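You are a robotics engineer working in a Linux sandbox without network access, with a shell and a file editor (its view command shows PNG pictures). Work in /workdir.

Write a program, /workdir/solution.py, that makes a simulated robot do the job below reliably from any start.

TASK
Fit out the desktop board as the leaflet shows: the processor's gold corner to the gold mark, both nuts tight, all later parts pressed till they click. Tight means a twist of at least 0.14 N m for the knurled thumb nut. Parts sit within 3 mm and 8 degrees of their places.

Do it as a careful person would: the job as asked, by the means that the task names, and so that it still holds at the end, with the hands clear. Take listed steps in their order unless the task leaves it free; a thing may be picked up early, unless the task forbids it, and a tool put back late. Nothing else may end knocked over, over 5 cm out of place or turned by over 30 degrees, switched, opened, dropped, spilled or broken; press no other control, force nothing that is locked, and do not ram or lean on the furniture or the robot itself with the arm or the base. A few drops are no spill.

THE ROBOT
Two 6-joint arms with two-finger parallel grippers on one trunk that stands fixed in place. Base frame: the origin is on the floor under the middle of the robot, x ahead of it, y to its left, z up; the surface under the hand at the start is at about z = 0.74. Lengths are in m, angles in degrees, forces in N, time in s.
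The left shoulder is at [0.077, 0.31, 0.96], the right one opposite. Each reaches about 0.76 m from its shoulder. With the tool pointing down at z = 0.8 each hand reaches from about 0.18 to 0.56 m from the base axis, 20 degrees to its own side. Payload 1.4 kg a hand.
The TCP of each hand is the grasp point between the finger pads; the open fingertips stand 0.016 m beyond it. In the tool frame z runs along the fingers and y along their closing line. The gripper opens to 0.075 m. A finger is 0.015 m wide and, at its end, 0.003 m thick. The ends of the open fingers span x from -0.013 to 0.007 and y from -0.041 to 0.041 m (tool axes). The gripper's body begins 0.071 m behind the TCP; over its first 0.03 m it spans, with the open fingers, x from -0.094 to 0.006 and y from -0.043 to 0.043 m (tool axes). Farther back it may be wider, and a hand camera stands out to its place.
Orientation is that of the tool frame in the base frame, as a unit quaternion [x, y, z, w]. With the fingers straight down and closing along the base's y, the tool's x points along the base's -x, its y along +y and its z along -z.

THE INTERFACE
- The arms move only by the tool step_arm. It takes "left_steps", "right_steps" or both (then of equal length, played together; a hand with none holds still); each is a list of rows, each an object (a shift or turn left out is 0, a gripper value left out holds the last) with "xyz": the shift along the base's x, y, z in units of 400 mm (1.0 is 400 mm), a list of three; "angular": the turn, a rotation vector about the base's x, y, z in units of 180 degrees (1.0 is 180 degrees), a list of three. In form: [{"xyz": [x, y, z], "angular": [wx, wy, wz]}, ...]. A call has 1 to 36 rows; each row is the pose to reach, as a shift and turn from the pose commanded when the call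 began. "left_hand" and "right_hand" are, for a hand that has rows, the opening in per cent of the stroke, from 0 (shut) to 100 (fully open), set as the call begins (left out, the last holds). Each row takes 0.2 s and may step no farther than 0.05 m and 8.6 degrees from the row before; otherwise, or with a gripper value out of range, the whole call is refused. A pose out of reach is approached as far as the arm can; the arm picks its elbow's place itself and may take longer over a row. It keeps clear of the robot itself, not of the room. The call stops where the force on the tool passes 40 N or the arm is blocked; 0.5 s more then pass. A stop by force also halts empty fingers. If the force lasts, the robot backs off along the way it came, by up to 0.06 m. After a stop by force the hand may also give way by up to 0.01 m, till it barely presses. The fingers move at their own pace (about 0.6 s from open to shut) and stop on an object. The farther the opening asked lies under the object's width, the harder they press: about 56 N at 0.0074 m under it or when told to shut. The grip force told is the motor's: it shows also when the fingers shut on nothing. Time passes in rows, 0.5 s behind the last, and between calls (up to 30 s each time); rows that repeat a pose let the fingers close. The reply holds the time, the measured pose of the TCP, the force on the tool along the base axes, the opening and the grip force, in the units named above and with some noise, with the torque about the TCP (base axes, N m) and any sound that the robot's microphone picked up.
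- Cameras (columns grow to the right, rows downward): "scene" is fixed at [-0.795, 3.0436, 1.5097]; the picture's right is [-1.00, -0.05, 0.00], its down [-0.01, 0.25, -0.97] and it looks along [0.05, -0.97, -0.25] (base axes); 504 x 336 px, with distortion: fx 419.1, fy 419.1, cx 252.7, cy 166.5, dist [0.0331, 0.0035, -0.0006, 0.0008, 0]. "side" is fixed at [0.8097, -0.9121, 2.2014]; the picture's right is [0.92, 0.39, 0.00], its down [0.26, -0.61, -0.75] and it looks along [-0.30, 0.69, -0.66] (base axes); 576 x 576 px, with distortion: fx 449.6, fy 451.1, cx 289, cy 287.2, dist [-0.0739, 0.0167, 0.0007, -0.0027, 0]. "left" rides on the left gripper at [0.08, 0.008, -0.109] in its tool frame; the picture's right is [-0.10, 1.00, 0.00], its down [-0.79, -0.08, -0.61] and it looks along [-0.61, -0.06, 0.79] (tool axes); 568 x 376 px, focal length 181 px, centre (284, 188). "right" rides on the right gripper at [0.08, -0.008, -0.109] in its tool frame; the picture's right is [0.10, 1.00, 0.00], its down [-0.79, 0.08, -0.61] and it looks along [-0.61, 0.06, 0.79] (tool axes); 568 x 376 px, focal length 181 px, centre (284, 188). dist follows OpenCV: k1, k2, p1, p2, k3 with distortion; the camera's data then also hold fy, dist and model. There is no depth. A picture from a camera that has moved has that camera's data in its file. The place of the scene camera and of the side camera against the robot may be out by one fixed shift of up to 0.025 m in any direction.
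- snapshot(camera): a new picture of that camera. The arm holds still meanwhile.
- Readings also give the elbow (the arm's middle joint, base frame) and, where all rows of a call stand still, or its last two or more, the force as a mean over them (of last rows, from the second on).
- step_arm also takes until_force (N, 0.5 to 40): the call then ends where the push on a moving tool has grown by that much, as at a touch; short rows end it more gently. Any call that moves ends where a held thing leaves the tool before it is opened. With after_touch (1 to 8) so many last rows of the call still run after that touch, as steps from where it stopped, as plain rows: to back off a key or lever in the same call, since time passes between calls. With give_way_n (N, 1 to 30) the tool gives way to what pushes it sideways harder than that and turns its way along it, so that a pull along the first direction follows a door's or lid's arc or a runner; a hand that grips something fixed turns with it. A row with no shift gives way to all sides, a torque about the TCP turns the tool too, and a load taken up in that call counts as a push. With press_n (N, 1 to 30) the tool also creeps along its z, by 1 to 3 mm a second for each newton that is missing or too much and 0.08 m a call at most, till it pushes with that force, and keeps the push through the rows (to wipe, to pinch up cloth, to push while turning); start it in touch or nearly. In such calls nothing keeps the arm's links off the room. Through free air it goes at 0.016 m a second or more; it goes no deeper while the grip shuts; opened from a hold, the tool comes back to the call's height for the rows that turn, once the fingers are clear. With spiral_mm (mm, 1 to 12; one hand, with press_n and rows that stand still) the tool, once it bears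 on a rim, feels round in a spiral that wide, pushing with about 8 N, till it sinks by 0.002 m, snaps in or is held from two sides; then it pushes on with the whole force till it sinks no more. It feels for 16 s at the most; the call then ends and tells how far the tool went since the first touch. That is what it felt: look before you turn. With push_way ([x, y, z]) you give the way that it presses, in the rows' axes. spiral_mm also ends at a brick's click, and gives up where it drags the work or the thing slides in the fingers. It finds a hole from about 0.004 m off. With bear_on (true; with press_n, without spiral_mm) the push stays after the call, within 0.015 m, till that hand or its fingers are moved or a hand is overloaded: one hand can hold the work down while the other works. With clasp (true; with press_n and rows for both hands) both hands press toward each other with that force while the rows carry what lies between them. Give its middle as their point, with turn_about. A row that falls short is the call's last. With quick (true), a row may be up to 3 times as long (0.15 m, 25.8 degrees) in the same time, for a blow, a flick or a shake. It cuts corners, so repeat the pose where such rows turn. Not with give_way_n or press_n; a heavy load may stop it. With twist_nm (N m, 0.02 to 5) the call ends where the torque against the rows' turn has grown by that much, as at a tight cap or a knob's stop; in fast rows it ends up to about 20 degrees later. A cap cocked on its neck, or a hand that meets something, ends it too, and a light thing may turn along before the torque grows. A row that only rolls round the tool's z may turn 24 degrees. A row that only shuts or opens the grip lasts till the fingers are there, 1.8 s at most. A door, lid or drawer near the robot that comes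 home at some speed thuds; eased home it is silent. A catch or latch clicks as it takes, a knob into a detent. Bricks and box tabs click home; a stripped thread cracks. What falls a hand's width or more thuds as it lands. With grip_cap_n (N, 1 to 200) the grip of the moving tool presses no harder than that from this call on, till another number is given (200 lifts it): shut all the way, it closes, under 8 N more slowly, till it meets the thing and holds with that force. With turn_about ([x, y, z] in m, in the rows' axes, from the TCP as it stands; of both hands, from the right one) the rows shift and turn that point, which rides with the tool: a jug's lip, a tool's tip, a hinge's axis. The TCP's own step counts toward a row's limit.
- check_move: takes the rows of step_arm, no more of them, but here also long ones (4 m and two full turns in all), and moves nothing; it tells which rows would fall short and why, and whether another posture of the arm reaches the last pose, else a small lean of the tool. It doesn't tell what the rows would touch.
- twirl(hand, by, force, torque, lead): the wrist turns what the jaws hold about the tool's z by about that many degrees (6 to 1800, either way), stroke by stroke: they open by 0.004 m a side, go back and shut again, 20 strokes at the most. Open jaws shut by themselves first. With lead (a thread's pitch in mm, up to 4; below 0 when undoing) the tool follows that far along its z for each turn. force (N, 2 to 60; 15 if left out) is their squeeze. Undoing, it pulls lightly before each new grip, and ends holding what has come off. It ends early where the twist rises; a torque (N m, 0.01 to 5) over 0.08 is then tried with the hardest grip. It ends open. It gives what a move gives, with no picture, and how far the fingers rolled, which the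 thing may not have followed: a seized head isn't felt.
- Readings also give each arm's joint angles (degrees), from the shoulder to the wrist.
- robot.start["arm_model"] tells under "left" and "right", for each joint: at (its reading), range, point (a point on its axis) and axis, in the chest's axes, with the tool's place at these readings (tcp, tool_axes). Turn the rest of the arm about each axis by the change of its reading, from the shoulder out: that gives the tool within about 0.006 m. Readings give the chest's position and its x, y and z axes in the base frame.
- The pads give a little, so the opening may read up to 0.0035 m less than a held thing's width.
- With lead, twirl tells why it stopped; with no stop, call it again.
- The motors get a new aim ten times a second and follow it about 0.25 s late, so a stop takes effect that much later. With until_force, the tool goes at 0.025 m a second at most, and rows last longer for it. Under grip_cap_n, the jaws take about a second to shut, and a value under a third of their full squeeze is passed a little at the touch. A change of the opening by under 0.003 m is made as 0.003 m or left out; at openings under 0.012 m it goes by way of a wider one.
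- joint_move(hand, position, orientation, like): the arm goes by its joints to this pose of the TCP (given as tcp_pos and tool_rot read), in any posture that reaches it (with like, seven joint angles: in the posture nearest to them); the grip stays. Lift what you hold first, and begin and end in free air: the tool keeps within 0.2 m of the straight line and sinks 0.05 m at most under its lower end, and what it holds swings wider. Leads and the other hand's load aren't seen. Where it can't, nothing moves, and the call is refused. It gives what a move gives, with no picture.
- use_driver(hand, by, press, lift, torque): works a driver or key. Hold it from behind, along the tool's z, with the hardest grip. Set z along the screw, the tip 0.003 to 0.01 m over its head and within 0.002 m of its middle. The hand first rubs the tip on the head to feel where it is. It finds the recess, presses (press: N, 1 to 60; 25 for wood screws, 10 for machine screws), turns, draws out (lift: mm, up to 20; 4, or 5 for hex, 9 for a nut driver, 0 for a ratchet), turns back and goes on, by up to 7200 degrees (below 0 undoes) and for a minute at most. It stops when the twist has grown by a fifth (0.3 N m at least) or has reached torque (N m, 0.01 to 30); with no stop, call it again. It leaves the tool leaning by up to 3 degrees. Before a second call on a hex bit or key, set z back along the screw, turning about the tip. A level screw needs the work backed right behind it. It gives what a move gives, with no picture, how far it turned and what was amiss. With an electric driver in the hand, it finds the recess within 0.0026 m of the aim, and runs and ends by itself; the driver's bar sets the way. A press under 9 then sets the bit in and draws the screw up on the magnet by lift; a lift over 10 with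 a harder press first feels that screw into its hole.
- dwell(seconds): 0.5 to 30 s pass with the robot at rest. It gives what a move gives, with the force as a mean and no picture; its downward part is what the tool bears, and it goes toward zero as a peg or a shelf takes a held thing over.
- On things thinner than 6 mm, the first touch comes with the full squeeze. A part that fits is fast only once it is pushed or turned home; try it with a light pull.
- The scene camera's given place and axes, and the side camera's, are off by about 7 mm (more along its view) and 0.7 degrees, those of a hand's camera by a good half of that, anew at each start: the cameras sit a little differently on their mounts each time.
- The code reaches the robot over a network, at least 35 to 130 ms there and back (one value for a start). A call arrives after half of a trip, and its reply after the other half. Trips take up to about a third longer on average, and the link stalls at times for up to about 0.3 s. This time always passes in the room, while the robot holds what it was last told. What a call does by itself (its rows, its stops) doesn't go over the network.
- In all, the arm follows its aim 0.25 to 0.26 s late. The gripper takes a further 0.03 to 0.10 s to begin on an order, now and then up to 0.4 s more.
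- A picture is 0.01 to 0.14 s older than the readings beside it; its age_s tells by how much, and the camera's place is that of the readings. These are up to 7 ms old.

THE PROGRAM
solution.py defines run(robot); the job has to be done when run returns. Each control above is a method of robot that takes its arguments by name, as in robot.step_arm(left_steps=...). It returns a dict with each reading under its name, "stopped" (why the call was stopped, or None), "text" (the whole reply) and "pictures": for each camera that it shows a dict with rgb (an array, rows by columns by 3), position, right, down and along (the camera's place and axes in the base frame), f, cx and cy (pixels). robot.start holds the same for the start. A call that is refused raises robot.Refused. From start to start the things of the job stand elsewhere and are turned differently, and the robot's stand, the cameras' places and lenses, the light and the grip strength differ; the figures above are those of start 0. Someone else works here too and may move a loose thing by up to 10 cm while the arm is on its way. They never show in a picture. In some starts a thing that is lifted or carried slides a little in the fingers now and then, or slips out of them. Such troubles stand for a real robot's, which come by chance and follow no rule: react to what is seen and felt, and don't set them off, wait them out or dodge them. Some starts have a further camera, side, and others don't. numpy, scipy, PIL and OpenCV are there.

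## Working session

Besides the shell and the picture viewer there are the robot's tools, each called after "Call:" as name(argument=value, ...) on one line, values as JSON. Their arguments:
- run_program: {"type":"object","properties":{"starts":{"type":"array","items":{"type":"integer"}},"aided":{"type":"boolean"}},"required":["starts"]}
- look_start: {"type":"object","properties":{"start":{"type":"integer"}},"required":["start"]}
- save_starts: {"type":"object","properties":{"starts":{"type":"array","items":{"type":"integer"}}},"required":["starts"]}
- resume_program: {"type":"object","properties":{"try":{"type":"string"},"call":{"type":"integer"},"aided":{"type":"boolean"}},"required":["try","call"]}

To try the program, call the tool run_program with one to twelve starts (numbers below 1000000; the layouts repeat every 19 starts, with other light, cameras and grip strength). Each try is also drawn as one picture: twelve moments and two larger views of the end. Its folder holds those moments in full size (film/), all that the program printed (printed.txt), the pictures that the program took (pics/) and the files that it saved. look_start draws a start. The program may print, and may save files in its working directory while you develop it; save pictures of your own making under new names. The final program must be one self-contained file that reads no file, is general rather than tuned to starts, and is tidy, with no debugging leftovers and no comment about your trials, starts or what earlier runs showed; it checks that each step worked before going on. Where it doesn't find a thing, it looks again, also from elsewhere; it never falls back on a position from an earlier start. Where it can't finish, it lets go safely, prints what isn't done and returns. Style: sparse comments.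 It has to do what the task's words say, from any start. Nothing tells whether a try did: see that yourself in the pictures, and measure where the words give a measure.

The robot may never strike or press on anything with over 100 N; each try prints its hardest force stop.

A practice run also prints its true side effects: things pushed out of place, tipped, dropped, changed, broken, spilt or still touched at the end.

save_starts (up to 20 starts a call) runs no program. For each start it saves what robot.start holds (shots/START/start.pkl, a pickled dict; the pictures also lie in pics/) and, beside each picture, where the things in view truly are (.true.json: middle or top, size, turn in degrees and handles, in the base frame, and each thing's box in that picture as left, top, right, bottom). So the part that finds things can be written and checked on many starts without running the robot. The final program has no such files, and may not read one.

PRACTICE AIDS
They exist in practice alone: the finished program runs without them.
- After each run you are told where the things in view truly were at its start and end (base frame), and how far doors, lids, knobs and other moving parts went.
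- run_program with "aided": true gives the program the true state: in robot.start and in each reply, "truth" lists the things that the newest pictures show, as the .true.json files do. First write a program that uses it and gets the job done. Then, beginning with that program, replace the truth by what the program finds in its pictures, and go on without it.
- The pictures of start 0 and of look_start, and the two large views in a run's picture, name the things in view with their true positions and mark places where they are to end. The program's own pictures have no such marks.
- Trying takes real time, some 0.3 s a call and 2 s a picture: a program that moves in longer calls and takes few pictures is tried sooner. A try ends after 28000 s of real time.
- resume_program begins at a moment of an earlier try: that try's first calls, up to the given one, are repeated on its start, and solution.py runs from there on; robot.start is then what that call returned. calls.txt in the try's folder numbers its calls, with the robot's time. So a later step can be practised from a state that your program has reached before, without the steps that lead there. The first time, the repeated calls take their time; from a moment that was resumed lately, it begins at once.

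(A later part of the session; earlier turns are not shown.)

```bash
cd /workdir; cat src/c_models.py src/i_kinds.py src/j_scene.py
```

```text
# ---------------------------------------------------------------- the board and its parts

WHITE, BLACK, SLIT = (185, 185, 178), (52, 52, 54), (40, 40, 40)
SILVER, STEEL, GREY = (165, 168, 170), (130, 132, 136), (92, 94, 100)
GOLD, RED, GREEN = (190, 150, 60), (175, 58, 55), (65, 130, 88)
BLUE, MAT, PINK, WOOD = (48, 76, 130), (65, 104, 131), (190, 152, 162), (190, 162, 115)
GROUNDS = np.float32([MAT, PINK, WOOD])
TABLE_Z, BOARD_Z = 0.74, 0.754
SOCKET = (-48, -15)
STUDS = ((-48, 43), (-48, -73))


def rim(at, inner, wall, height, colour, gap=0):
    x, y = np.divide(inner, 2)
    solids = [box(2 * (x + wall), (s * y, s * (y + wall)), height, colour, at) for s in (1, -1)]
    runs = [(gap / 2, y), (-y, -gap / 2)] if gap else [(-y, y)]
    return solids + [box((s * x, s * (x + wall)), run, height, colour, at) for s in (1, -1) for run in runs]


def tray(at, inner, wall, floor, height, colour, gap=0):
    return rim(at, inner, wall, (0, height), colour, gap) + [box(*inner, (0, floor), colour, at)]


def slot(at, outer, height, colour, wall=2.3):
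    return [box(*outer, (0, height), colour, at),
            box(*np.subtract(outer, 2 * wall), (0, height + 0.03), np.multiply(colour, 0.3), at, False)]


def board_solids():
    solids = [box(244, 244, (-1.6, 0), BLUE), box(255, 255, (-14, -8.7), BLACK), box(23, 299, (-14, -10.5), BLACK)]
    solids += [disc((0, y), 9, (-11, -7.2), WHITE) for y in (-139.7, 139.7)]
    solids += [disc((x, y), 6, (0, 1.5), SILVER, hard=False) for x in (-116, 116) for y in (-116, 116)]
    solids += tray(SOCKET, (40.5, 40.5), 3, 3, 5.7, WHITE, 20) + tray((62, 38), (36.6, 36.6), 1.9, 1.5, 4, BLACK, 20)
    solids += tray((14, -20), (22.6, 80.7), 1.9, 2, 9, BLACK, 34) + [box(22, (22.3, 27.5), (0, 5.5), WHITE, (14, 0))]
    solids += tray((104, 102), (12.8, 12.8), 2, 1, 4.3, WHITE)
    for y in (18, -48):
        solids += tray((-109, y), (14.6, 56.6), 1.8, 1, 3.5, BLACK, 26)
    for at, length in (((58, -14), 27.4), ((54, -70), 31.4), ((62, 98), 19.4), ((104, 66), 19.4), ((108, -50), 89.4)):
        solids += slot(at, (7.4, length), 6.2, WHITE, 1.8)
    solids += slot((18, 50), (8.1, 24.3), 8.5, BLACK, 2)
    for y, colour in ((106, WHITE), (96, BLACK), (86, WHITE), (76, BLACK)):
        solids += slot((-42, y), (138.2, 7.5), 6, colour, 2.4)
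        solids += [box(5, 7.5, (0, 10.6), colour, (-42 + x, y)) for x in (-71.6, 71.6)]
    for at in STUDS:
        solids += [disc(at, 9, (0, 13.8), STEEL), disc(at, 5, (13.8, 31.5), SILVER)]
    for x, length, height in ((-16, 24, 27.6), (-46, 22, 15.6), (-72, 18, 29.6), (-96, 18, 25.6)):
        solids.append(box(length, 22, (0, height), SILVER, (x, -111)))
    for k in range(10):
        at = (-93.5, 38 - 13 * k)
        solids += [disc(at, 6.1, (0, 6.8), SILVER, sides=8), disc(at, 4.2, (0, 6.85), (160, 70, 75), 2, False, 8)]
    return solids + [prism([(-85, 28.5), (-85, 16), (-72.5, 16)], 2, (0, 0.05), GOLD, False)]


BOARD = Model(board_solids())


FOAMS = {'network card': ((3, -36), (38, 61), 27), 'wireless module': ((-61, -36), (17, 36), 23),
         'start button': ((-104, -74), (16, 28), 15), 'security module': ((-123, -18), (16, 28), 15),
         'clock cell': ((75, -80), (12, 24), 20), 'video card': ((144, 0), (22, 110), 86)}


def rack_solids():
    solids = [box(318, 212, (0, 5), PINK)] + [box(150, 20, (5, 11), PINK, (-75, y)) for y in (34, 80)]
    for at, size, length in FOAMS.values():
        solids += [box(*size, (5, 11), PINK, at), box(2.8, length, (5, 11.03), SLIT, at, False)]
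    return solids


RACK, PAD = Model(rack_solids()), Model([box(150, 212, (0, 5), PINK)])
LEAFLET = Model([box((-2, 150), 426, (0, 300), WHITE)])


def processor():
    return [box(40, 40, (0, 3), (55, 80, 62)), box(36.8, 36.8, (3, 7), (175, 176, 177)),
            prism([(-17, 17), (-5, 17), (-17, 5)], 2, (3, 7.03), GOLD, False)]


def socket_frame():
    return [box((s * 23.5, s * 37), 58, (0, 8), RED) for s in (1, -1)] + [
        box(47, (s * 23.5, s * 29), (0, 8), RED) for s in (1, -1)]


def cooler():
    solids = [box(58, 58, (7.6, 30), STEEL), box(12.7, 116, (4, 7), GREY), box(38, 38, (0, 7.6), BLACK)]
    for y in (-58, 58):
        solids += [disc((0, y), 16, (4, 7), GREY), disc((0, y), 5.6, (4, 7.03), (40, 60, 80), hard=False)]
    return solids + rim((0, 0), (58.4, 58.4), 1.8, (27, 33.5), (70, 72, 76), 30)


def nut():
    return [disc((0, 0), 19.6, (6.8, 24), BLACK, sides=16), disc((0, 0), 13.5, (0, 6.8), BLACK),
            disc((0, 0), 4.6, (0, 24.03), (15, 15, 15), hard=False)]


def fan():
    return [box(58, 58, (0, 14.7), BLACK), disc((0, 0), 55, (0, 14.72), (38, 38, 38), 2, False, 20),
            disc((0, 0), 18, (0, 14.8), (230, 160, 110), 2, False, 16)] + [
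        disc((x, y), 4, (0, 15), SILVER, 2, False, 8) for x in (-24.5, 24.5) for y in (-24.5, 24.5)]


def square_sink():
    places = np.linspace(-16.4, 16.4, 7)
    return [box(36, 36, (0, 4), np.multiply(GOLD, 0.5))] + [
        box(3.2, 3.2, (4, 15), np.multiply(GOLD, 0.8), (x, y)) for x in places for y in places]


def long_sink():
    return [box(14, 56, (0, 9.7), GREY)] + [box(14, 1.1, (9.7, 24), GREY, (0, y)) for y in np.linspace(-27.45, 27.45, 14)]


def cell():
    return [disc((0, 10), 20, 3.2, SILVER, axis=0, sides=20)]


def drive():
    return [box(22, 80, (0, 2), (40, 90, 55)), box(21, (35, 40), (0, 2.05), GOLD, hard=False),
            box(18.3, (-36.4, 32.2), (2, 3.5), (215, 215, 215)), box((5.4, 9.15), (-36.4, 32.2), (2, 3.53), (40, 80, 150), hard=False)]


def drive_sink():
    return [box(22, 80, (0, 11), (42, 66, 116))]


def memory():
    return [box(133, 7, (4.4, 34), RED), box((31, 62), 7.4, (29, 34.2), (200, 200, 200), hard=False),
            box((-66, 8), 2, (0, 4.4), GOLD), box((10, 66), 2, (0, 4.4), GOLD)]


def module(width, length, top, tongue, colour):
    return [box(width, length, (5, top), colour), box(2.2, tongue, (0, 5), GOLD)]


def wireless():
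    return module(9, 30, 32, 22, SILVER) + [disc((0, y), 4, (32, 35), GOLD, sides=8) for y in (-8, 8)]


def start_button():
    return module(12.5, 20, 20, 14, (210, 170, 30)) + [disc((0, 0), 11, (20, 22), BLACK)]


def security():
    return module(8, 18, 24, 14, (110, 70, 150))


def buzzer():
    return [disc((0, 0), 12, (0, 16), BLACK, sides=16), disc((0, 0), 2.5, (0, 16.1), SILVER, 2, False, 8)]


def network_card():
    return [box(2, (-38, 26), (5, 52), GREEN), box(2, (-13, -6), (0, 5), GOLD), box(2, (-4, 13), (0, 5), GOLD),
            box((-15, 1), (-40, -38), (7, 54), SILVER)]


def video_card():
    solids = [box(2, (-72, 73), (5, 68), (25, 30, 28)), box((-16, -1), (-68, 72), (9, 65), BLACK),
              box((-16, 1), (-73.2, -72), (6, 70), SILVER), box((-12, -4), (-55, 60), (10, 65.1), (60, 170, 80), hard=False)]
    return solids + [disc((y, 37), 14, (-16.3, -2), (60, 150, 80), 0, False) for y in (-32, 35)]


FINGER = ((14.6, -7, 0.05, 2.7), (-12.2, -30.5, 0.85, 7.5), (-54, -67.6, 3.5, 24.7), (-62, -75, 3.8, 25))


def fingers(opening):
    """Both fingers in the tool frame, from sections that give z, the back's x, and the inner and outer y."""
    sections = [[((back, 5.5), s * (opening / MM / 2 + np.array([inner, outer])), z) for z, back, inner, outer in FINGER]
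                for s in (1, -1)]
    return Model([taper(a, b, BLACK) for finger in sections for a, b in zip(finger, finger[1:])])


def palm(opening):
    """The gripper's body, the fingers' sliders and the wrist."""
    return Model([box((-94, 6), 88, (-101, -71), BLACK), box((-80, 6), opening / MM + 52, (-76, -60), BLACK),
                  box((-70, 14), 76, (-90, -76), BLACK), disc((-44, 0), 76, (-166, -100), BLACK)])


CAMERA_CASE = Model([box((66, 108), 46, (-140, -100), BLACK), box((0, 80), 24, (-170, -125), BLACK)])



# ---------------------------------------------------------------- the leaflet

RESTS = {'up': np.eye(3), 'front': ry(-np.pi / 2), 'back': ry(np.pi / 2), 'left': rx(-np.pi / 2), 'right': rx(np.pi / 2),
         'down': rx(np.pi)}


HOMES = {'memory stick': (0, (-75.5, 33.8, 6), (-75.5, 80.3, 6)), 'video card': (0, (144.5, 0, 6)), 'clock cell': (0, (76, -79, 5)),
         'processor': (1, (-36, 67, 13)), 'socket frame': (1, (-29, -60, 13)), 'stick drive': (1, (43, 51.5, 13)),
         'drive heat sink': (1, (47, -59, 13))}


DIAGONALS = [(1, 2, angle) for angle in (-35, -25, 25, 35)]


class Kind:
    """A kind of part. turns: how often it fits in a full turn. entry: its height over the seat at the first touch.

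    Its rests are named after the side that lies below, the usual ones before the bar."""

    def __init__(self, name, solids, seats, turns, entry, rests, body=None, skews=()):
        self.name, self.model, self.turns, self.entry = name, Model(solids), turns, entry * MM
        self.seats = [pose(p=np.array(seat) * MM) for seat in seats]
        self.skin, self.radius = Skin(self.model), norm(self.model.high - self.model.middle)
        self.rests = {name: RESTS[name] for name in rests.replace('|', '').split()}
        self.clicks = name not in ('processor', 'socket frame', 'cooler', 'thumb nut')
        self.usual = rests.split('|')[0].split()
        self.body, self.skews = body or [solid for solid in solids if solid.hard], skews
        self.twins = pose(rz(np.arange(turns or 24) * 2 * np.pi / (turns or 24)))
        self.hull = np.vstack([solid.corners for solid in self.body] + [self.skin.points[::4]])

    def apart(self, A, B):
        """The distance and the angle between two poses, as far as they can be told apart."""
        turned = A[:3, :3].T @ B[:3, :3]
        cosine = (np.einsum('nij,ij->n', self.twins[:, :3, :3], turned).max() - 1) / 2 if self.turns else turned[2, 2]
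        return norm(apply(A, self.model.middle) - apply(B, self.model.middle)), np.arccos(min(cosine, 1))

    def lying(self, rest, yaw, at):
        """Poses on a rest, with the part's middle over the given points and its lowest corner on their level."""
        R = self.rests[rest]
        drop = ((self.model.corners - self.model.middle) @ R[2]).min()
        R = rz(yaw) @ R
        return pose(R, at - drop * Z - R @ self.model.middle)


def leaflet():
    return [
        [Kind('processor', processor(), [(*SOCKET, 3)], 1, 2.7, 'up |', [box(40, 40, (0, 7), SILVER)])],
        [Kind('socket frame', socket_frame(), [(*SOCKET, 0)], 2, 5.7, 'up |', [box(74, 58, (0, 8), RED)])],
        [Kind('cooler', cooler(), [(*SOCKET, 10)], 2, 17.5, 'up | front')],
        [Kind('thumb nut', nut(), [(*at, 17) for at in STUDS], 0, 14.5, 'up | front down')],
        [Kind('fan', fan(), [(*SOCKET, 40)], 4, 3.5, 'up | down')],
        [Kind('square heat sink', square_sink(), [(62, 38, 1.5)], 4, 2.5, 'up | front down', [box(36, 36, (0, 15), GOLD)]),
         Kind('long heat sink', long_sink(), [(-109, 18, 1), (-109, -48, 1)], 2, 2.5, 'front | up down', [box(14, 56, (0, 24), GREY)])],
        [Kind('clock cell', cell(), [(18, 50, 1)], 2, 7.5, 'up | front'),
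         Kind('stick drive', drive(), [(14, -20, 2)], 1, 7, 'up |')],
        [Kind('drive heat sink', drive_sink(), [(14, -20, 5.5)], 2, 3.5, 'up | front')],
        [Kind('memory stick', memory(), [(-42, 86, 1.5), (-42, 106, 1.5)], 1, 4.5, 'up | left right')],
        [Kind('security module', security(), [(104, 66, 1.2)], 2, 5, 'front | up left down', None, DIAGONALS),
         Kind('buzzer', buzzer(), [(104, 102, 1)], 0, 3.3, 'front | up down'),
         Kind('start button', start_button(), [(62, 98, 1.2)], 2, 5, 'front | up left down', None, DIAGONALS),
         Kind('wireless module', wireless(), [(58, -14, 1.2)], 2, 5, 'front | up left')],
        [Kind('network card', network_card(), [(54, -70, 1.2)], 1, 5, 'front | back up')],
        [Kind('video card', video_card(), [(108, -50, 1.2)], 1, 5, 'up | front back')]]


class Part:
    """One part: its pose, if known, and how well that is known."""

    def __init__(self, kind):
        self.kind, self.model = kind, kind.model
        self.T, self.covariance, self.state = None, None, 'loose'

    @property
    def middle(self):
        return apply(self.T, self.model.middle)


# ---------------------------------------------------------------- what lies where

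class Scene:
    def __init__(self, board, kinds, views):
        self.board, self.views = board, list(views)
        self.parts = [Part(kind) for kind in kinds for _ in kind.seats]
        self.pads, self.walls = [], []
        self.find_ground()

    def things(self, but=()):
        return [(p.model, p.T) for p in self.parts if p.T is not None and p.state != 'held' and p not in but]

    def terrain(self, but=()):
        return Terrain([(BOARD, self.board)] + self.pads + self.walls + self.things(but))

    def covered(self, view):
        return view.blocked | outline_mask(view.camera, bodies_of([(BOARD, self.board)] + view.hand + self.walls), 1)

    def backdrop(self, view):
        """The pixels that show the hand, the board or what is beyond the table."""
        if view.backdrop is None:
            sight = rays(view.camera, np.stack(np.indices((HEIGHT, WIDTH), np.float32)[::-1], -1))
            ground = view.camera[:3, 3] + sight * ((TABLE_Z - view.camera[2, 3]) / np.minimum(sight[..., 2:], -1e-6))
            ground = (ground - self.board[:3, 3]) @ self.board[:3, :2]
            within = lambda low, high: ((ground > low) & (ground < high)).all(-1)
            pads = outline_mask(view.camera, bodies_of(self.pads))
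            rim = np.ones((5, 5))
            zones = (within(self.mat[0] - 0.008, self.mat[1] + 0.008) & (cv2.erode(pads, rim) == 0), cv2.dilate(pads, rim) > 0,
                     ~within(self.mat[0] + 0.008, self.mat[1] - 0.008) & (cv2.erode(pads, rim) == 0))
            view.strange = strangeness(view, zones)
            view.backdrop = self.covered(view) | ~within(*self.table)
        return view.backdrop

    def hider(self, but=()):
        bodies, masks = bodies_of(self.things(but)), {}

        def hidden(view):
            if view not in masks:
                masks[view] = self.backdrop(view) | outline_mask(view.camera, bodies, 1)
            return masks[view]
        return hidden

    def find_ground(self):
        """Finds the mat, the two pads on it with the parts that come on them, and the leaflet behind."""
        chart = Chart(self.views, TABLE_Z + 0.003, self.covered)
        seen = [tones(v.crop((0, 0, WIDTH, HEIGHT))) for v in self.views]
        mat, pink = [chart.blend([np.float32(likeness(s, colour * 0.9, 0.35, 0.2) > -4) for s in seen]) for colour in GROUNDS[:2]]
        wood = [np.clip(-s[..., 2] / 0.07 - 1, -1, 1) for s in seen]
        local = (chart.points - self.board[:3, 3]) @ self.board[:3, :2]
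        on_mat = morph(mat > 0.6, cv2.MORPH_OPEN, 0.008) & (abs(local) < (0.3, 0.5)).all(-1)
        low, high = self.mat = np.percentile(local[on_mat], (0.3, 99.7), axis=0)
        inside = ((local > low - 0.012) & (local < high + 0.012)).all(-1)
        yaws = np.arctan2(self.board[1, 0], self.board[0, 0]) + np.arange(-16, 16.1, 1) * DEG
        bare = mat + np.maximum(chart.blend(wood), 0)
        for model, s in ((RACK, 1), (PAD, -1)):
            votes = np.where(inside & (local[..., 1] * s > 0), pink, 0) - bare
            T = best_place(chart, votes, yaws, [(*np.c_[model.low, model.high][:2], 1)])
            views = clearest(self.views, T[:3, 3], 0.1, self.covered, 3)
            covariance = spread(np.array([4, 4, 0.5]), np.array([0.05, 0.05, 1.5]))
            self.pads.append((model, Fit(model, T, covariance, views, lambda v: v.hand, rounds=(2, 1, 1)).T))
        for name, (pad, *homes) in HOMES.items():
            for part, home in zip([p for p in self.parts if p.kind.name == name], homes):
                part.T, part.state = self.pads[pad][1] @ pose(p=np.array(home) * MM), 'home'
        bodies = bodies_of(self.things())
        votes = chart.blend(wood, [outline_mask(v.camera, bodies, 3) for v in self.views])
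        votes *= (local[..., 0] > high[0] + 0.004) & (abs(local[..., 1]) < 0.36)
        edge = [((-0.025, 0.05), (-0.24, 0.24), 1), ((0, 0.05), (-0.21, 0.21), -1)]
        self.walls.append((LEAFLET, best_place(chart, votes, yaws, edge)))
        self.table = low - (0.03, 0.03), high + (0.16, 0.012)
        self.on_table = ((local > self.table[0]) & (local < self.table[1])).all(-1)
        self.floor = Terrain([(BOARD, self.board)] + self.pads)

    def level(self, places):
        return self.floor.heights(places)[..., 0]

    def settle(self, kind, T):
        """Lets a part sink and tip till it rests on what lies under it."""
        for _ in range(2):
            points, middle = apply(T, kind.hull), apply(T, kind.model.middle)
            slopes = np.c_[np.ones(len(points)), (points - middle)[:, 1::-1] * (1, -1)]
            step = linprog((1, 0, 0), -slopes, points[:, 2] - self.level(points), bounds=[(None, None)] + [(-0.2, 0.2)] * 2).x
            T = pose(rotmat([*step[1:], 0]), middle + step[0] * Z) @ shifted(T, -middle)
        return T

    def search(self, kind, views, place, reach, hidden, most=1):
        """The likeliest poses of a part within reach of a place, each with its score and the share of it that agrees."""
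        views = clearest(views, place, kind.radius, hidden, 3)
        match = Match(kind.skin, views, place, 1.5 * kind.radius + reach, hidden)
        step = max(0.004, kind.radius / 5)
        offsets = np.arange(-int(reach / step), int(reach / step) + 1) * step
        at = place + np.array(list(itertools.product(offsets, offsets, [0])))
        at[:, 2] = np.minimum(self.level(at), TABLE_Z + 0.005)
        starts, odds, found = [], [], []
        for rest in kind.rests:
            turns = kind.turns if rest in ('up', 'down') else 1
            yaws = np.arange(0, 2 * np.pi / turns - 0.01, np.pi / 8) if turns else np.zeros(1)
            poses = kind.lying(rest, yaws[:, None], at)
            score = match.rate(poses.reshape(-1, 4, 4))[0].reshape(len(yaws), -1)
            best = np.argsort(-score.max(1))[:4 + 2 * most]
            starts.append(poses[best, score.argmax(1)[best]])
            odds += [1 if rest in kind.usual else 0.8] * len(best)
        poses, scores = match.climb(np.vstack(starts), step / 2, np.pi / 16)
        for k in np.argsort(-scores * odds):
            if len(found) < most and all(kind.apart(poses[k], f[0])[1] > 25 * DEG for f in found):
                (score,), (area,) = match.rate(poses[[k]])
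                (wider,), (wide_area,) = match.rate(poses[[k]], 1.35)
                score = (score - max(0, wider - score + 0.2 * (wide_area - area))) * odds[k]
                found.append((poses[k], score, score / (area + 0.05 * kind.radius ** 2)))
        return found

    def measure(self, part, T, covariance, views, rounds=(2, 1, 1)):
        around = [(BOARD, self.board)] + self.pads + self.things([part])
        return Fit(part.model, T, covariance, views, lambda view: view.hand + around, rounds)

    def blobs(self, views, hidden):
        """The places on the table that show something unknown, each with its size, and how well each place is seen."""
        chart = Chart(views, TABLE_Z + 0.01, hidden)
        strange = chart.blend([v.strange for v in views]) * self.on_table
        depth = cv2.distanceTransform(np.uint8(blur(strange, 1) > 0.45), cv2.DIST_L2, 3) * chart.PITCH
        depth, found = blur(depth, 0.8), []
        while len(found) < 30 and depth.max() > 0.0022:
            _, size, _, at = cv2.minMaxLoc(depth)
            found.append((chart.points[at[::-1]].astype(float), size))
            cv2.circle(depth, at, int((0.009 + 1.5 * size) / chart.PITCH), 0, -1)
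        self.debug = strange
        return found

    def find(self, parts, views):
        """Looks for parts all over the table. What explains the most is taken first."""
        for part in parts:
            part.T = None
        hidden, found = self.hider(), []
        for place, size in self.blobs(views, hidden):
            for kind in {p.kind: 0 for p in parts}:
                sizes = np.sort(kind.model.high - kind.model.low)
                if size > 0.12 * sizes[1]:
                    found.append((kind, *self.search(kind, views, place, 0.005 + 0.25 * kind.radius, hidden)[0], None))
        while found:
            best = max(found, key=lambda f: f[2] * max(f[3], 0))
            found = [f for f in found if f is not best]
            kind, T, score, share, judged = best
            waiting = [p for p in parts if p.kind is kind and p.T is None]
            if share < 0.15 or not waiting:
                continue
            if judged is hidden:
                waiting[0].T, waiting[0].found = T, (score, share)
                hidden = self.hider()
            else:
                place = apply(T, kind.model.middle)
                if all(norm(place - p.middle) > 0.4 * (kind.radius + p.kind.radius) or p.state == 'held'
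                       for p in self.parts if p.T is not None):
                    found.append((kind, *self.search(kind, views, place, 0.004, hidden)[0], hidden))
```

```bash
cd /workdir; cat src/k_grasp.py src/l_plan.py src/g_terrain.py
```

```text
# ---------------------------------------------------------------- ways to hold a part

ANCHOR = np.array([-1, 0, 12]) * MM
WIDEST = 0.0695


def finger_face():
    """Points of a finger's inner face as x, setback and z. The pad's come first, then a guard around it."""
    pad = [(x, 0, z) for z in np.arange(13.6, -9, -2) for x in np.arange(4.5, -8, -2.4)]
    guard = [(x, 1.3, z) for z in np.arange(17, -13, -5) for x in (8, 0.88 * z - 23)] + [(x, 1.3, 17) for x in (-4, 0, 4)]
    guard += [(x, 1.3 - 0.05 * (z + 12), z) for z in np.arange(-12, -60, -9) for x in np.linspace(7, 0.88 * z - 22, 5)]
    return np.array(pad + guard) * MM, len(pad)


def anchors(low, high, narrow):
    """Places for the fingertip on a face: along its middle lines, at its corners and along its long edges."""
    insets = np.array([-1, 1.5, 4, 7, 12]) * MM
    middle, half = (low + high) / 2, (high - low) / 2
    steps = [[s * (h - inset) for inset in insets if inset < h - MM for s in (1, -1)] * (not thin)
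             for h, thin in zip(half, narrow)]
    places = [(0, 0)] + [(u, 0) for u in steps[0]] + [(0, v) for v in steps[1]]
    places += [(u, v) for u in steps[0][2:8] for v in steps[1][2:8] if abs(half[0] - abs(u) - half[1] + abs(v)) < MM]
    for k in (0, 1):
        if half[k] > 0.025:
            places += [(along, across)[::1 - 2 * k] for along in half[k] * np.array([-0.6, 0.6]) for across in steps[1 - k][2::]]
    return middle + np.array(places)


class Grasps:
    """Poses of a part in the tool frame, each with the fingers' distance and a cost."""

    def __init__(self, G, width, cost):
        self.G, self.width, self.cost = G, width, cost

    def __getitem__(self, index):
        return Grasps(self.G[index], self.width[index], self.cost[index])

    def __len__(self):
        return len(self.cost)


def grasps_of(kind):
    corners = kind.body[0].corners
    low, high = corners.min(0), corners.max(0)
    round_about = np.argmax(abs(kind.body[0].normals[-1])) if len(corners) > 16 else None
    found = []
    for axis in np.flatnonzero(high - low < WIDEST):
        across = [(axis + 1) % 3, (axis + 2) % 3]
        narrow = [round_about not in (None, axis, k) for k in across]
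        places = np.tile((low + high) / 2, (len(anchors(low[across], high[across], narrow)), 1))
        places[:, across] = anchors(low[across], high[across], narrow)
        square = np.roll(np.eye(3), axis - 1, 0) @ ry(np.arange(0, 360, 5) * DEG)
        square = np.vstack([square, square @ rz(np.pi)])
        for about, skew in [(0, 0)] + [s[1:] for s in kind.skews if s[0] == axis]:
            R = turn(about, skew * DEG) @ (square[square[:, 2, 2] < -0.2] if skew else square)
            tools = pose(R[:, None], places - (R @ ANCHOR)[:, None]).reshape(-1, 4, 4)
            found.append(close_on(kind, tools, 1.2 * bool(skew)))
    return Grasps(*[np.concatenate(a) for a in zip(*found)])


def close_on(kind, tools, extra):
    """Shuts the fingers from poses in the part's frame, and keeps the grasps that hold."""
    face, pads = finger_face()
    origins, way = np.float32(apply(tools, face * (1, 0, 1))), np.float32(tools[:, :3, 1])
    sides = np.full((2,) + origins.shape[:2], -1, np.float32)
    for solid in kind.body:
        slope = (way @ np.float32(solid.normals.T) + np.float32(1e-7)).T[..., None]
        crossings = np.moveaxis(np.float32(solid.offsets) - origins @ np.float32(solid.normals.T), -1, 0) / slope
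        ends = np.where(slope > 0, crossings, 1).min(0), np.where(slope < 0, -crossings, 1).min(0)
        np.maximum(sides, np.array(ends) - np.float32(face[:, 1]), out=sides, where=ends[0] + ends[1] > 0)
    stops = sides.max(2)
    touch = (sides[..., :pads] > stops[..., None] - 0.001) & (stops[..., None] > -1)
    count, width = touch.sum(2), stops.sum(0)
    spots = touch @ face[:pads] / np.maximum(count, 1)[..., None]
    slant = (norm(spots[0] - spots[1]) - 0.002) / np.maximum(width, MM)
    G = inv(shifted(tools, way * (stops[0] - stops[1])[:, None] / 2))
    depth = np.minimum(0.0146 - face[:pads, 2], np.minimum(0.009 - face[:pads, 0], face[:pads, 0] + 0.012))
    hold = np.minimum((touch * depth).max(2).min(0), 0.007)
    keep = (count.min(0) >= 4) & (hold > 0.0025) & (slant < 0.5) & (width < WIDEST)
    G, width, spots = G[keep], width[keep], spots.mean(0)[keep]
    lever = norm((apply(G, kind.model.middle) - spots) * (1, 0, 1))
    cost = extra + 10 / count.min(0)[keep] + ((0.007 - hold[keep]) / 0.003) ** 2 + lever / 0.04 + 2 * np.maximum(slant[keep], 0)
    outline = np.vstack([kind.model.corners[::1 + len(kind.model.corners) // 60], kind.skin.points[::12]])
    keep = hand_distance(apply(G, outline), width[:, None])[1].min(1) > 0.004
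    return G[keep], width[keep], cost[keep]


# ---------------------------------------------------------------- planning

PICKING, HANDING, LETTING_GO = 0.008, 0.012, 0.005
STAND_OFF, HAND_OVER = 0.05, 2.5


def meeting_poses(side):
    """Poses of the giving hand in the air between the two arms."""
    draw = np.random.default_rng(0).uniform
    q = draw((-65, 0, -45, -70, -70, -110), (-20, 60, 50, 75, 70, 110), (120000, 6)) * DEG * (SIDE[side], 1, 1, 1, 1, 1)
    T = fk(side, q)
    return T[(abs(T[:, :3, 3] - (0.38, 0, 0.95)) < (0.09, 0.09, 0.08)).all(1) & (T[:, 2, 2] < 0.35)][:5000]


MEETINGS = {side: meeting_poses(side) for side in SIDE}


def lack(value, enough):
    return np.maximum(1 - value / enough, 0) ** 2


def rate_stations(cal, side, grasps, poses, terrain, slack):
    """For each grasp the cost of holding the part at the best of some poses, and which pose that is."""
    cost = np.full((len(poses), len(grasps)), np.inf)
    upward = poses[:, 2, :3] @ grasps.G[:, 1:3, :3].transpose(1, 2, 0)
    at, held = np.nonzero((upward[1] < 0.05) & (abs(upward[0]) < 0.55))
    tools = poses[at] @ inv(grasps.G[held])
    room = cal.reach(side, tools)[1]
    ok = np.flatnonzero(room > 0.5 * DEG)
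    fingers = opened(FINGER_BALLS, grasps.width[held[ok]] + slack)
    free = terrain.clearance(shifted(tools[ok], 0.0007 * Z), fingers[:, :40]) >= 0
    ok, fingers = ok[free], fingers[free]
    near = terrain.clearance(shifted(tools[ok], 0.003 * Z), fingers)
    far = np.minimum(terrain.clearance(tools[ok], BODY_BALLS),
                     terrain.clearance(tools[ok], opened(SLIDER_BALLS, grasps.width[held[ok]] + slack)))
    total = 2 * lack(room[ok], 9 * DEG) + 1.5 * lack(near, 0.005) + 2 * lack(far, 0.016) + 0.6 * (1 + tools[ok, 2, 2])
    cost[at[ok], held[ok]] = np.where((near > 0) & (far > 0.003), total, np.inf)
    return cost.min(0), cost.argmin(0)


def hands_apart(first, second):
    """The least distance between two hands that hold one part, with a discount on that of their bodies."""
    gaps = []
    for one, other in ((first, second), (second, first)):
        M = np.float32(one.G @ inv(other.G))
        balls = [opened(FINGER_BALLS[:12], other.width), opened(FINGER_BALLS[::3], other.width + HANDING),
                 opened(FINGER_BALLS[1::3], other.width + HANDING), opened(SLIDER_BALLS[::3], other.width + HANDING)]
        width = np.float32(one.width)[:, None]
        fingers, body = hand_distance(apply(M, np.float32(np.concatenate(balls, 1)[..., :3])), width, HANDING)
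        bodies = np.minimum(*hand_distance(apply(M, np.float32(BODY_BALLS[::2, :3])), width, HANDING)) - BODY_BALLS[::2, 3]
        gaps += [fingers.min(1), body.min(1) / 2.5, bodies.min(1) / 2.5]
    return np.min(gaps, 0)


def rate_pairs(first, second):
    facing = (first.G[:, 2, :3] * second.G[:, 2, :3]).sum(1)
    cost, ok = np.full(len(facing), np.inf), np.flatnonzero(facing < 0.55)
    if len(ok):
        gap = hands_apart(first[ok], second[ok])
        cost[ok] = np.where(gap > 0.0022, HAND_OVER + 6 * lack(gap, 0.007) + 2 * np.maximum(facing[ok], 0), np.inf)
    return cost


def varied(cost, most):
    """Some of the cheaper choices, not all alike."""
    noisy = cost - 0.7 * np.random.default_rng(0).gumbel(size=len(cost))
    chosen = np.union1d(np.argsort(noisy)[:most], np.argsort(cost)[:most // 10])
    return chosen[np.isfinite(cost[chosen])]


class Step:
    """A grasp of one arm and what comes next: the seat, or the meeting at which the other arm takes over."""

    def __init__(self, side, grasp, cost, meeting=None, taker=None):
        self.side, self.grasp, self.cost, self.meeting, self.taker = side, grasp, cost, meeting, taker


class Planner:
    """Finds the grasps by which a part gets to its seat: one, or two or three with hand-overs in the air."""

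    def __init__(self, cal, grasps, seats, terrain):
        self.cal, self.grasps, self.seats, self.terrain = cal, grasps, seats, terrain
        self.ends = {side: self.rate_seating(side, grasps)[0] + grasps.cost for side in SIDE}
        self.relays = {}

    def rate_seating(self, side, grasps):
        return rate_stations(self.cal, side, grasps, self.seats, self.terrain, LETTING_GO)

    def takers(self, side, relayed):
        """Grasps with the cost of all that follows them: the seating, or else one more hand-over."""
        if not relayed:
            chosen = varied(self.ends[side], 250)
            return self.grasps[chosen], self.ends[side][chosen]
        if side not in self.relays:
            middle, last = varied(self.grasps.cost, 300), varied(self.ends[OTHER[side]], 70)
            i, j = np.indices((len(middle), len(last))).reshape(2, -1)
            cost = rate_pairs(self.grasps[middle[i]], self.grasps[last[j]]) + self.ends[OTHER[side]][last[j]]
            cost = cost.reshape(len(middle), -1).min(1, initial=np.inf) + self.grasps.cost[middle] + 1
            self.relays[side] = self.grasps[middle], cost
        return self.relays[side]

    def meeting(self, side, given, taken):
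        """The cost of the best pose in the air for a hand-over, and the giver's pose there."""
        givers = MEETINGS[side]
        takers = givers @ (given.G[0] @ inv(taken.G[0]))
        qa, qb = self.cal.reach(side, givers), self.cal.reach(OTHER[side], takers)
        backed = self.cal.reach(OTHER[side], takers @ pose(p=-STAND_OFF * Z))[1]
        room = np.min([qa[1], qb[1], backed], 0)
        cost = 2 * lack(room, 35 * DEG) + 0.3 * (2 + givers[:, 2, 2] + takers[:, 2, 2]) + abs(givers[:, 2, 3] - 0.9) * 3
        ok = np.argsort(np.where(room > 7 * DEG, cost, np.inf))[:min(120, (room > 7 * DEG).sum())]
        links = link_balls(side, qa[0][ok]), link_balls(OTHER[side], qb[0][ok])
        gaps = [norm(links[0][:, :, None] - links[1][:, None]).min((1, 2)) - 2 * LINK_RADIUS]
        for tools, balls in ((givers[ok], links[1]), (takers[ok], links[0])):
            gaps += [np.minimum(*hand_distance(apply(inv(tools), balls), 0.075)).min(1) - LINK_RADIUS,
                     self.terrain.clearance(shifted(tools, -0.01 * Z), hand_balls(0.075))]
        ok = ok[np.min(gaps, 0) > 0.02]
        return (cost[ok[0]], givers[ok[0]]) if len(ok) else (np.inf, None)

    def best(self, starts):
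        """The best first step. starts: for each arm the grasps it can begin with, their costs, and those of seating."""
        best = Step(None, None, np.inf)
        for side, (grasps, cost, seating) in starts.items():
            k = np.argmin(cost + seating)
            if cost[k] + seating[k] < best.cost:
                best = Step(side, grasps[[k]], cost[k] + seating[k])
        for relayed in (False, True):
            for side, (grasps, cost, _) in starts.items():
                if cost.min() + (HAND_OVER + 1.5) * (1 + relayed) < best.cost:
                    chosen = varied(cost, 250)
                    best = self.handing(side, grasps[chosen], cost[chosen], *self.takers(OTHER[side], relayed), best)
        return best

    def handing(self, side, givers, before, takers, after, best):
        total = (before[:, None] + after).ravel()
        order = np.argsort(total)[:np.isfinite(total).sum()]
        for first in range(0, len(order), 2500):
            batch = order[first:first + 2500]
            if total[batch[0]] + HAND_OVER + 1 > best.cost:
                break
            i, j = np.divmod(batch, len(after))
            cost = total[batch] + rate_pairs(givers[i], takers[j])
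            for k in np.argsort(cost)[:6]:
                if cost[k] + 0.6 < best.cost:
                    extra, meeting = self.meeting(side, givers[i[[k]]], takers[j[[k]]])
                    if cost[k] + extra < best.cost:
                        best = Step(side, givers[i[[k]]], cost[k] + extra, meeting, takers[j[[k]]])
        return best


# ---------------------------------------------------------------- room for the hands

class Terrain:
    """The height of everything on the table, and how far points are from it."""

    CORNER, PITCH, SHAPE = np.array([0.08, -0.8]), 0.0015, (620, 1040)
    RADII = np.array([0, 1.5, 3, 4.5, 7.5, 12, 18, 24, 33, 45]) * MM

    def __init__(self, things, level=TABLE_Z):
        height = np.full(self.SHAPE, level, np.float32)
        bodies = [apply(T, s.corners) for model, T in things for s in model.solids if s.hard]
        for corners in sorted(bodies, key=lambda c: c[:, 2].max()):
            if corners[:, 2].max() > level:
                outline = cv2.convexHull(np.round((corners[:, 1::-1] - self.CORNER[::-1]) / self.PITCH * 16).astype(np.int32))
                cv2.fillConvexPoly(height, outline, float(corners[:, 2].max()), shift=4)
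        levels = [height]
        for step in np.round(np.diff(self.RADII) / self.PITCH).astype(int):
            levels.append(cv2.dilate(levels[-1], cv2.getStructuringElement(cv2.MORPH_ELLIPSE, (2 * step + 1,) * 2)))
        self.levels = np.stack(levels, -1)
        self.reach = np.r_[0, (self.RADII[1:] + self.RADII[:-1]) / 2].astype(np.float32)

    def heights(self, points):
        cells = np.clip(np.round((points[..., :2] - self.CORNER) / self.PITCH).astype(int), 0, np.subtract(self.SHAPE, 1))
        return self.levels[cells[..., 0], cells[..., 1]]

    def distance(self, points):
        """Negative within things."""
        above = points[..., 2:].astype(np.float32) - self.heights(points)
        beside = np.hypot(self.reach, np.maximum(above, 0)).min(-1)
        return np.where(above[..., 0] < 0, above[..., 0], np.minimum(beside, self.RADII[-1]))

    def clearance(self, poses, balls):
        """The least distance of balls, given as x, y, z and radius, at each of the poses."""
        return (self.distance(apply(poses, balls[..., :3])) - balls[..., 3]).min(-1)


def finger_outline():
    z, back, inner, outer = np.array(FINGER)[::-1].T
    points = []
    for level in (15, 11, 7, 2, -4, -12, -21, -31, -42, -54):
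        rear = np.interp(level, z, back)
        for x in np.linspace(rear, 5.5, 3 + int(-rear / 22)):
            for y in (np.interp(level, z, inner), np.interp(level, z, outer))[7 < level < 15:]:
                points += [(x, s * y, level, 0) for s in (1, -1)]
    return np.array(points) * MM


def body_outline():
    """The gripper's body, the camera with its bracket, and the wrist."""
    points = [(x, y, -71, 0) for x in np.linspace(-94, 6, 6) for y in np.linspace(-43, 43, 5)]
    points += [(x, y, -101, 0) for x in (-94, -44, 6) for y in (-44, 0, 44)]
    points += [(87, 0, -118, 19), (62, 0, -133, 10), (35, 0, -149, 10), (8, 0, -160, 14)]
    points += [(-44 + 24 * np.cos(a), 24 * np.sin(a), z, 16) for a in np.arange(6) * np.pi / 3 for z in (-125, -165, -200)]
    return np.array(points) * MM


LINK_RADIUS = 0.05
FINGER_BALLS, BODY_BALLS = finger_outline(), body_outline()
SLIDER_BALLS = MM * np.array([(x, y, z, 0) for x in (-78, -50, -22, 6) for y in (-26, 26) for z in (-62, -76)])


def opened(balls, opening):
    return balls + np.sign(balls) * (0, 0.5, 0, 0) * np.asarray(opening)[..., None, None]


def hand_balls(opening):
    return np.vstack([opened(FINGER_BALLS, opening), opened(SLIDER_BALLS, opening), BODY_BALLS])


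def hand_distance(points, opening, slack=0):
    """How far points in the tool frame are from the fingers, which may open by slack, and from the rest of the hand."""
    x, y, z = np.moveaxis(points, -1, 0) / np.float32(MM)
    y = abs(y)
    gap = y - opening / MM / 2
    outer = np.maximum(5.3 - 0.18 * z, 2.5 - 0.41 * z) + slack / MM / 2
    finger = np.max([x - 5.5, 0.66 * z - 0.75 * x - 14.9, z - 15, -76 - z, -gap, gap - outer], 0)
    body = np.max([x - 14, -94 - x, np.minimum(y - 44, gap - 26 - slack / MM / 2), z + 60, -230 - z], 0)
    camera = np.max([x - 106, -x, y - 20, z + 99, -175 - z], 0)
    return finger * MM, np.minimum(body, camera) * MM


def link_balls(side, q):
    """Balls of LINK_RADIUS along the upper arm and the forearm."""
    origins = chain(side, q)[1]
    return np.stack([origins[..., j, :] * (1 - t) + origins[..., j + 1, :] * t
                     for j in (1, 2) for t in (0.25, 0.5, 0.75, 1)] + [origins[..., 4, :]], -2)
```

Call:
run_program(starts=[8])

```text
start 8: the program crashed; ended at 163 s after 104 calls; force stops 0; side effects: desktop frame is still touched; picture: runs/019_start8/film.png
truly, at the start (base frame, m): desktop processor middle [0.324, -0.253, 0.756], turned -84.0 degrees; socket frame middle [0.344, -0.379, 0.757], turned -84.0 degrees; finned cooler middle [0.536, -0.275, 0.757], turned -92.0 degrees; knurled thumb nut middle [0.686, -0.194, 0.752], turned 50.0 degrees; knurled thumb nut middle [0.69, -0.238, 0.752], turned -10.0 degrees; cooler fan middle [0.623, -0.277, 0.747], turned 28.0 degrees; red memory stick middle [0.388, 0.341, 0.763], turned -90.0 degrees; red memory stick middle [0.388, 0.295, 0.763], turned -90.0 degrees; stick drive middle [0.405, -0.261, 0.755], turned -84.0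 degrees; drive heat sink middle [0.42, -0.37, 0.758], turned -84.0 degrees; long heat sink middle [0.566, -0.425, 0.747], turned 40.0 degrees; long heat sink middle [0.326, 0.063, 0.747], turned -1.0 degrees; square heat sink middle [0.556, 0.361, 0.752], turned 0.0 degrees; twin fan video card middle [0.601, 0.261, 0.781], turned -90.0 degrees; fast network card middle [0.401, 0.151, 0.748], turned 60.0 degrees; wireless module middle [0.421, 0.391, 0.744], turned -159.0 degrees
truly, at the end (base frame, m): desktop processor middle [0.464, -0.04, 0.76], turned -90.0 degrees; socket frame middle [0.353, -0.379, 0.785], turned -84.0 degrees; finned cooler middle [0.536, -0.275, 0.757], turned -92.0 degrees; knurled thumb nut middle [0.686, -0.194, 0.752], turned 50.0 degrees; knurled thumb nut middle [0.69, -0.238, 0.752], turned -10.0 degrees; cooler fan middle [0.623, -0.277, 0.747], turned 28.0 degrees; red memory stick middle [0.388, 0.341, 0.763], turned -90.0 degrees; red memory stick middle [0.388, 0.295, 0.763], turned -90.0 degrees; stick drive middle [0.405, -0.261, 0.755], turned -84.0 degrees; drive heat sink middle [0.42, -0.37, 0.758], turned -84.0 degrees; long heat sink middle [0.566, -0.425, 0.747], turned 40.0 degrees; long heat sink middle [0.326, 0.063, 0.747], turned -1.0 degrees; square heat sink middle [0.556, 0.361, 0.752], turned 0.0 degrees; clock cell middle [0.542, 0.179, 0.755], turned -90.0 degrees; twin fan video card middle [0.601, 0.261, 0.781], turned -90.0 degrees; fast network card middle [0.401, 0.151, 0.748], turned 60.0 degrees
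sh 6 0.0mm [2.7 0.8 5.7] 0
71 118s push 10 -1.2mm [-2.9 -3.  10.9] 0
72 119s relaxed 1.0mm [ 0.4 -0.8  1.7]
73 119s board 0.77 336 [-0.3  0.9 -1.   0.1 -0.3  0.6]
73 119s in hand ((0.91 206)) [ 0.6 -0.1 -0.6 -0.1 -1.  -0. ]
73 119s seen [ 0.1 -0.9  2.4  1.1 -0.   0.1]
75 120s board 0.77 336 [ 0.6 -0.9 -0.9  0.1 -0.4  0.3]
75 120s in hand ((0.93 173)) [-0.8  0.1  0.7  0.1  1.5 -0.2]
75 120s line up [-7.5 -3. ]mm 11.0mm
76 123s line up [ 0.2 -1. ]mm 3.9mm
78 125s board 0.78 339 [ 0.   1.4 -0.1  0.2 -0.5  0.6]
78 125s in hand ((0.86 201)) [ 1.1 -0.  -0.7  0.  -2.1 -0.2]
78 125s line up [ 1. -3.]mm 3.5mm
80 128s board 0.75 327 [-0.   0.8 -0.1  0.1 -0.4  0.6]
80 128s in hand ((0.93 170)) [-0.9 -0.   0.5 -0.1  1.9  0.2]
80 128s line up [0.8 2.7]mm 2.7mm
82 130s board 0.75 325 [ 0.2  1.3  0.   0.1 -0.5  0.5]
82 130s in hand ((0.96 177)) [ 0.   0.   0.1 -0.  -0.1  0.1]
82 130s line up [-0.7 -0.3]mm 4.3mm
83 132s lowered 2.0mm
84 133s push 6 0.2mm [2.6 1.2 5.9] 0
85 134s push 10 -1.0mm [ 3.9  2.1 13.1] 0
86 136s relaxed 1.3mm [-2.1 -1.6  1.7]
87 136s board 0.74 323 [-0.3  0.4 -1.   0.1 -0.3  0.5]
87 136s in hand ((0.86 151)) [-0.3  0.1  0.7  0.  -1.5  0.2]
87 136s seen [ 1.5  0.7  1.5  1.5  0.1 -0.1]
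saved after_processor [89, 138.8] cpu 19
92 144s examine socket frame ((0.70 303 1))
92 144s pick socket frame right 0.85 at[ 341 -381  769] z[ 0.17  0.02 -0.99] y[-0.11  0.99 -0.  ] 58.0mm 74.0mm 11.2mm False
95 146s again 0.80 346 [-3.7  1.   0.4  0.  -0.   0. ]
96 149s arrive [5.2 0.4 2.3]mm
98 153s arrive [4.2 0.5 1.6]mm
100 156s arrive [4.3 1.4 1.5]mm
102 160s arrive [2.5 0.2 0.9]mm
103 162s shut 57.1mm [58.]mm 51
104 163s seating [inf] [0]
saved state [104, 162.8] cpu 19
Traceback (most recent call last):
  File "solution.py", line 2169, in run
    for n in ('processor','socket frame','cooler'): fit(job,n)
                                                    ~~~^^^^^^^
  File "solution.py", line 2164, in fit
    part=[p for p in job.scene.parts if p.kind.name==name][k];job.fit_part(part,part.kind.seats[k]);save(job,'after_'+name.replace(' ','_')+str(k or ''))
                                                              ~~~~~~~~~~~~^^^^^^^^^^^^^^^^^^^^^^^^^
  File "solution.py", line 2104, in fit_part
    raise Stuck('hand-over')
sol.Stuck: hand-over
```

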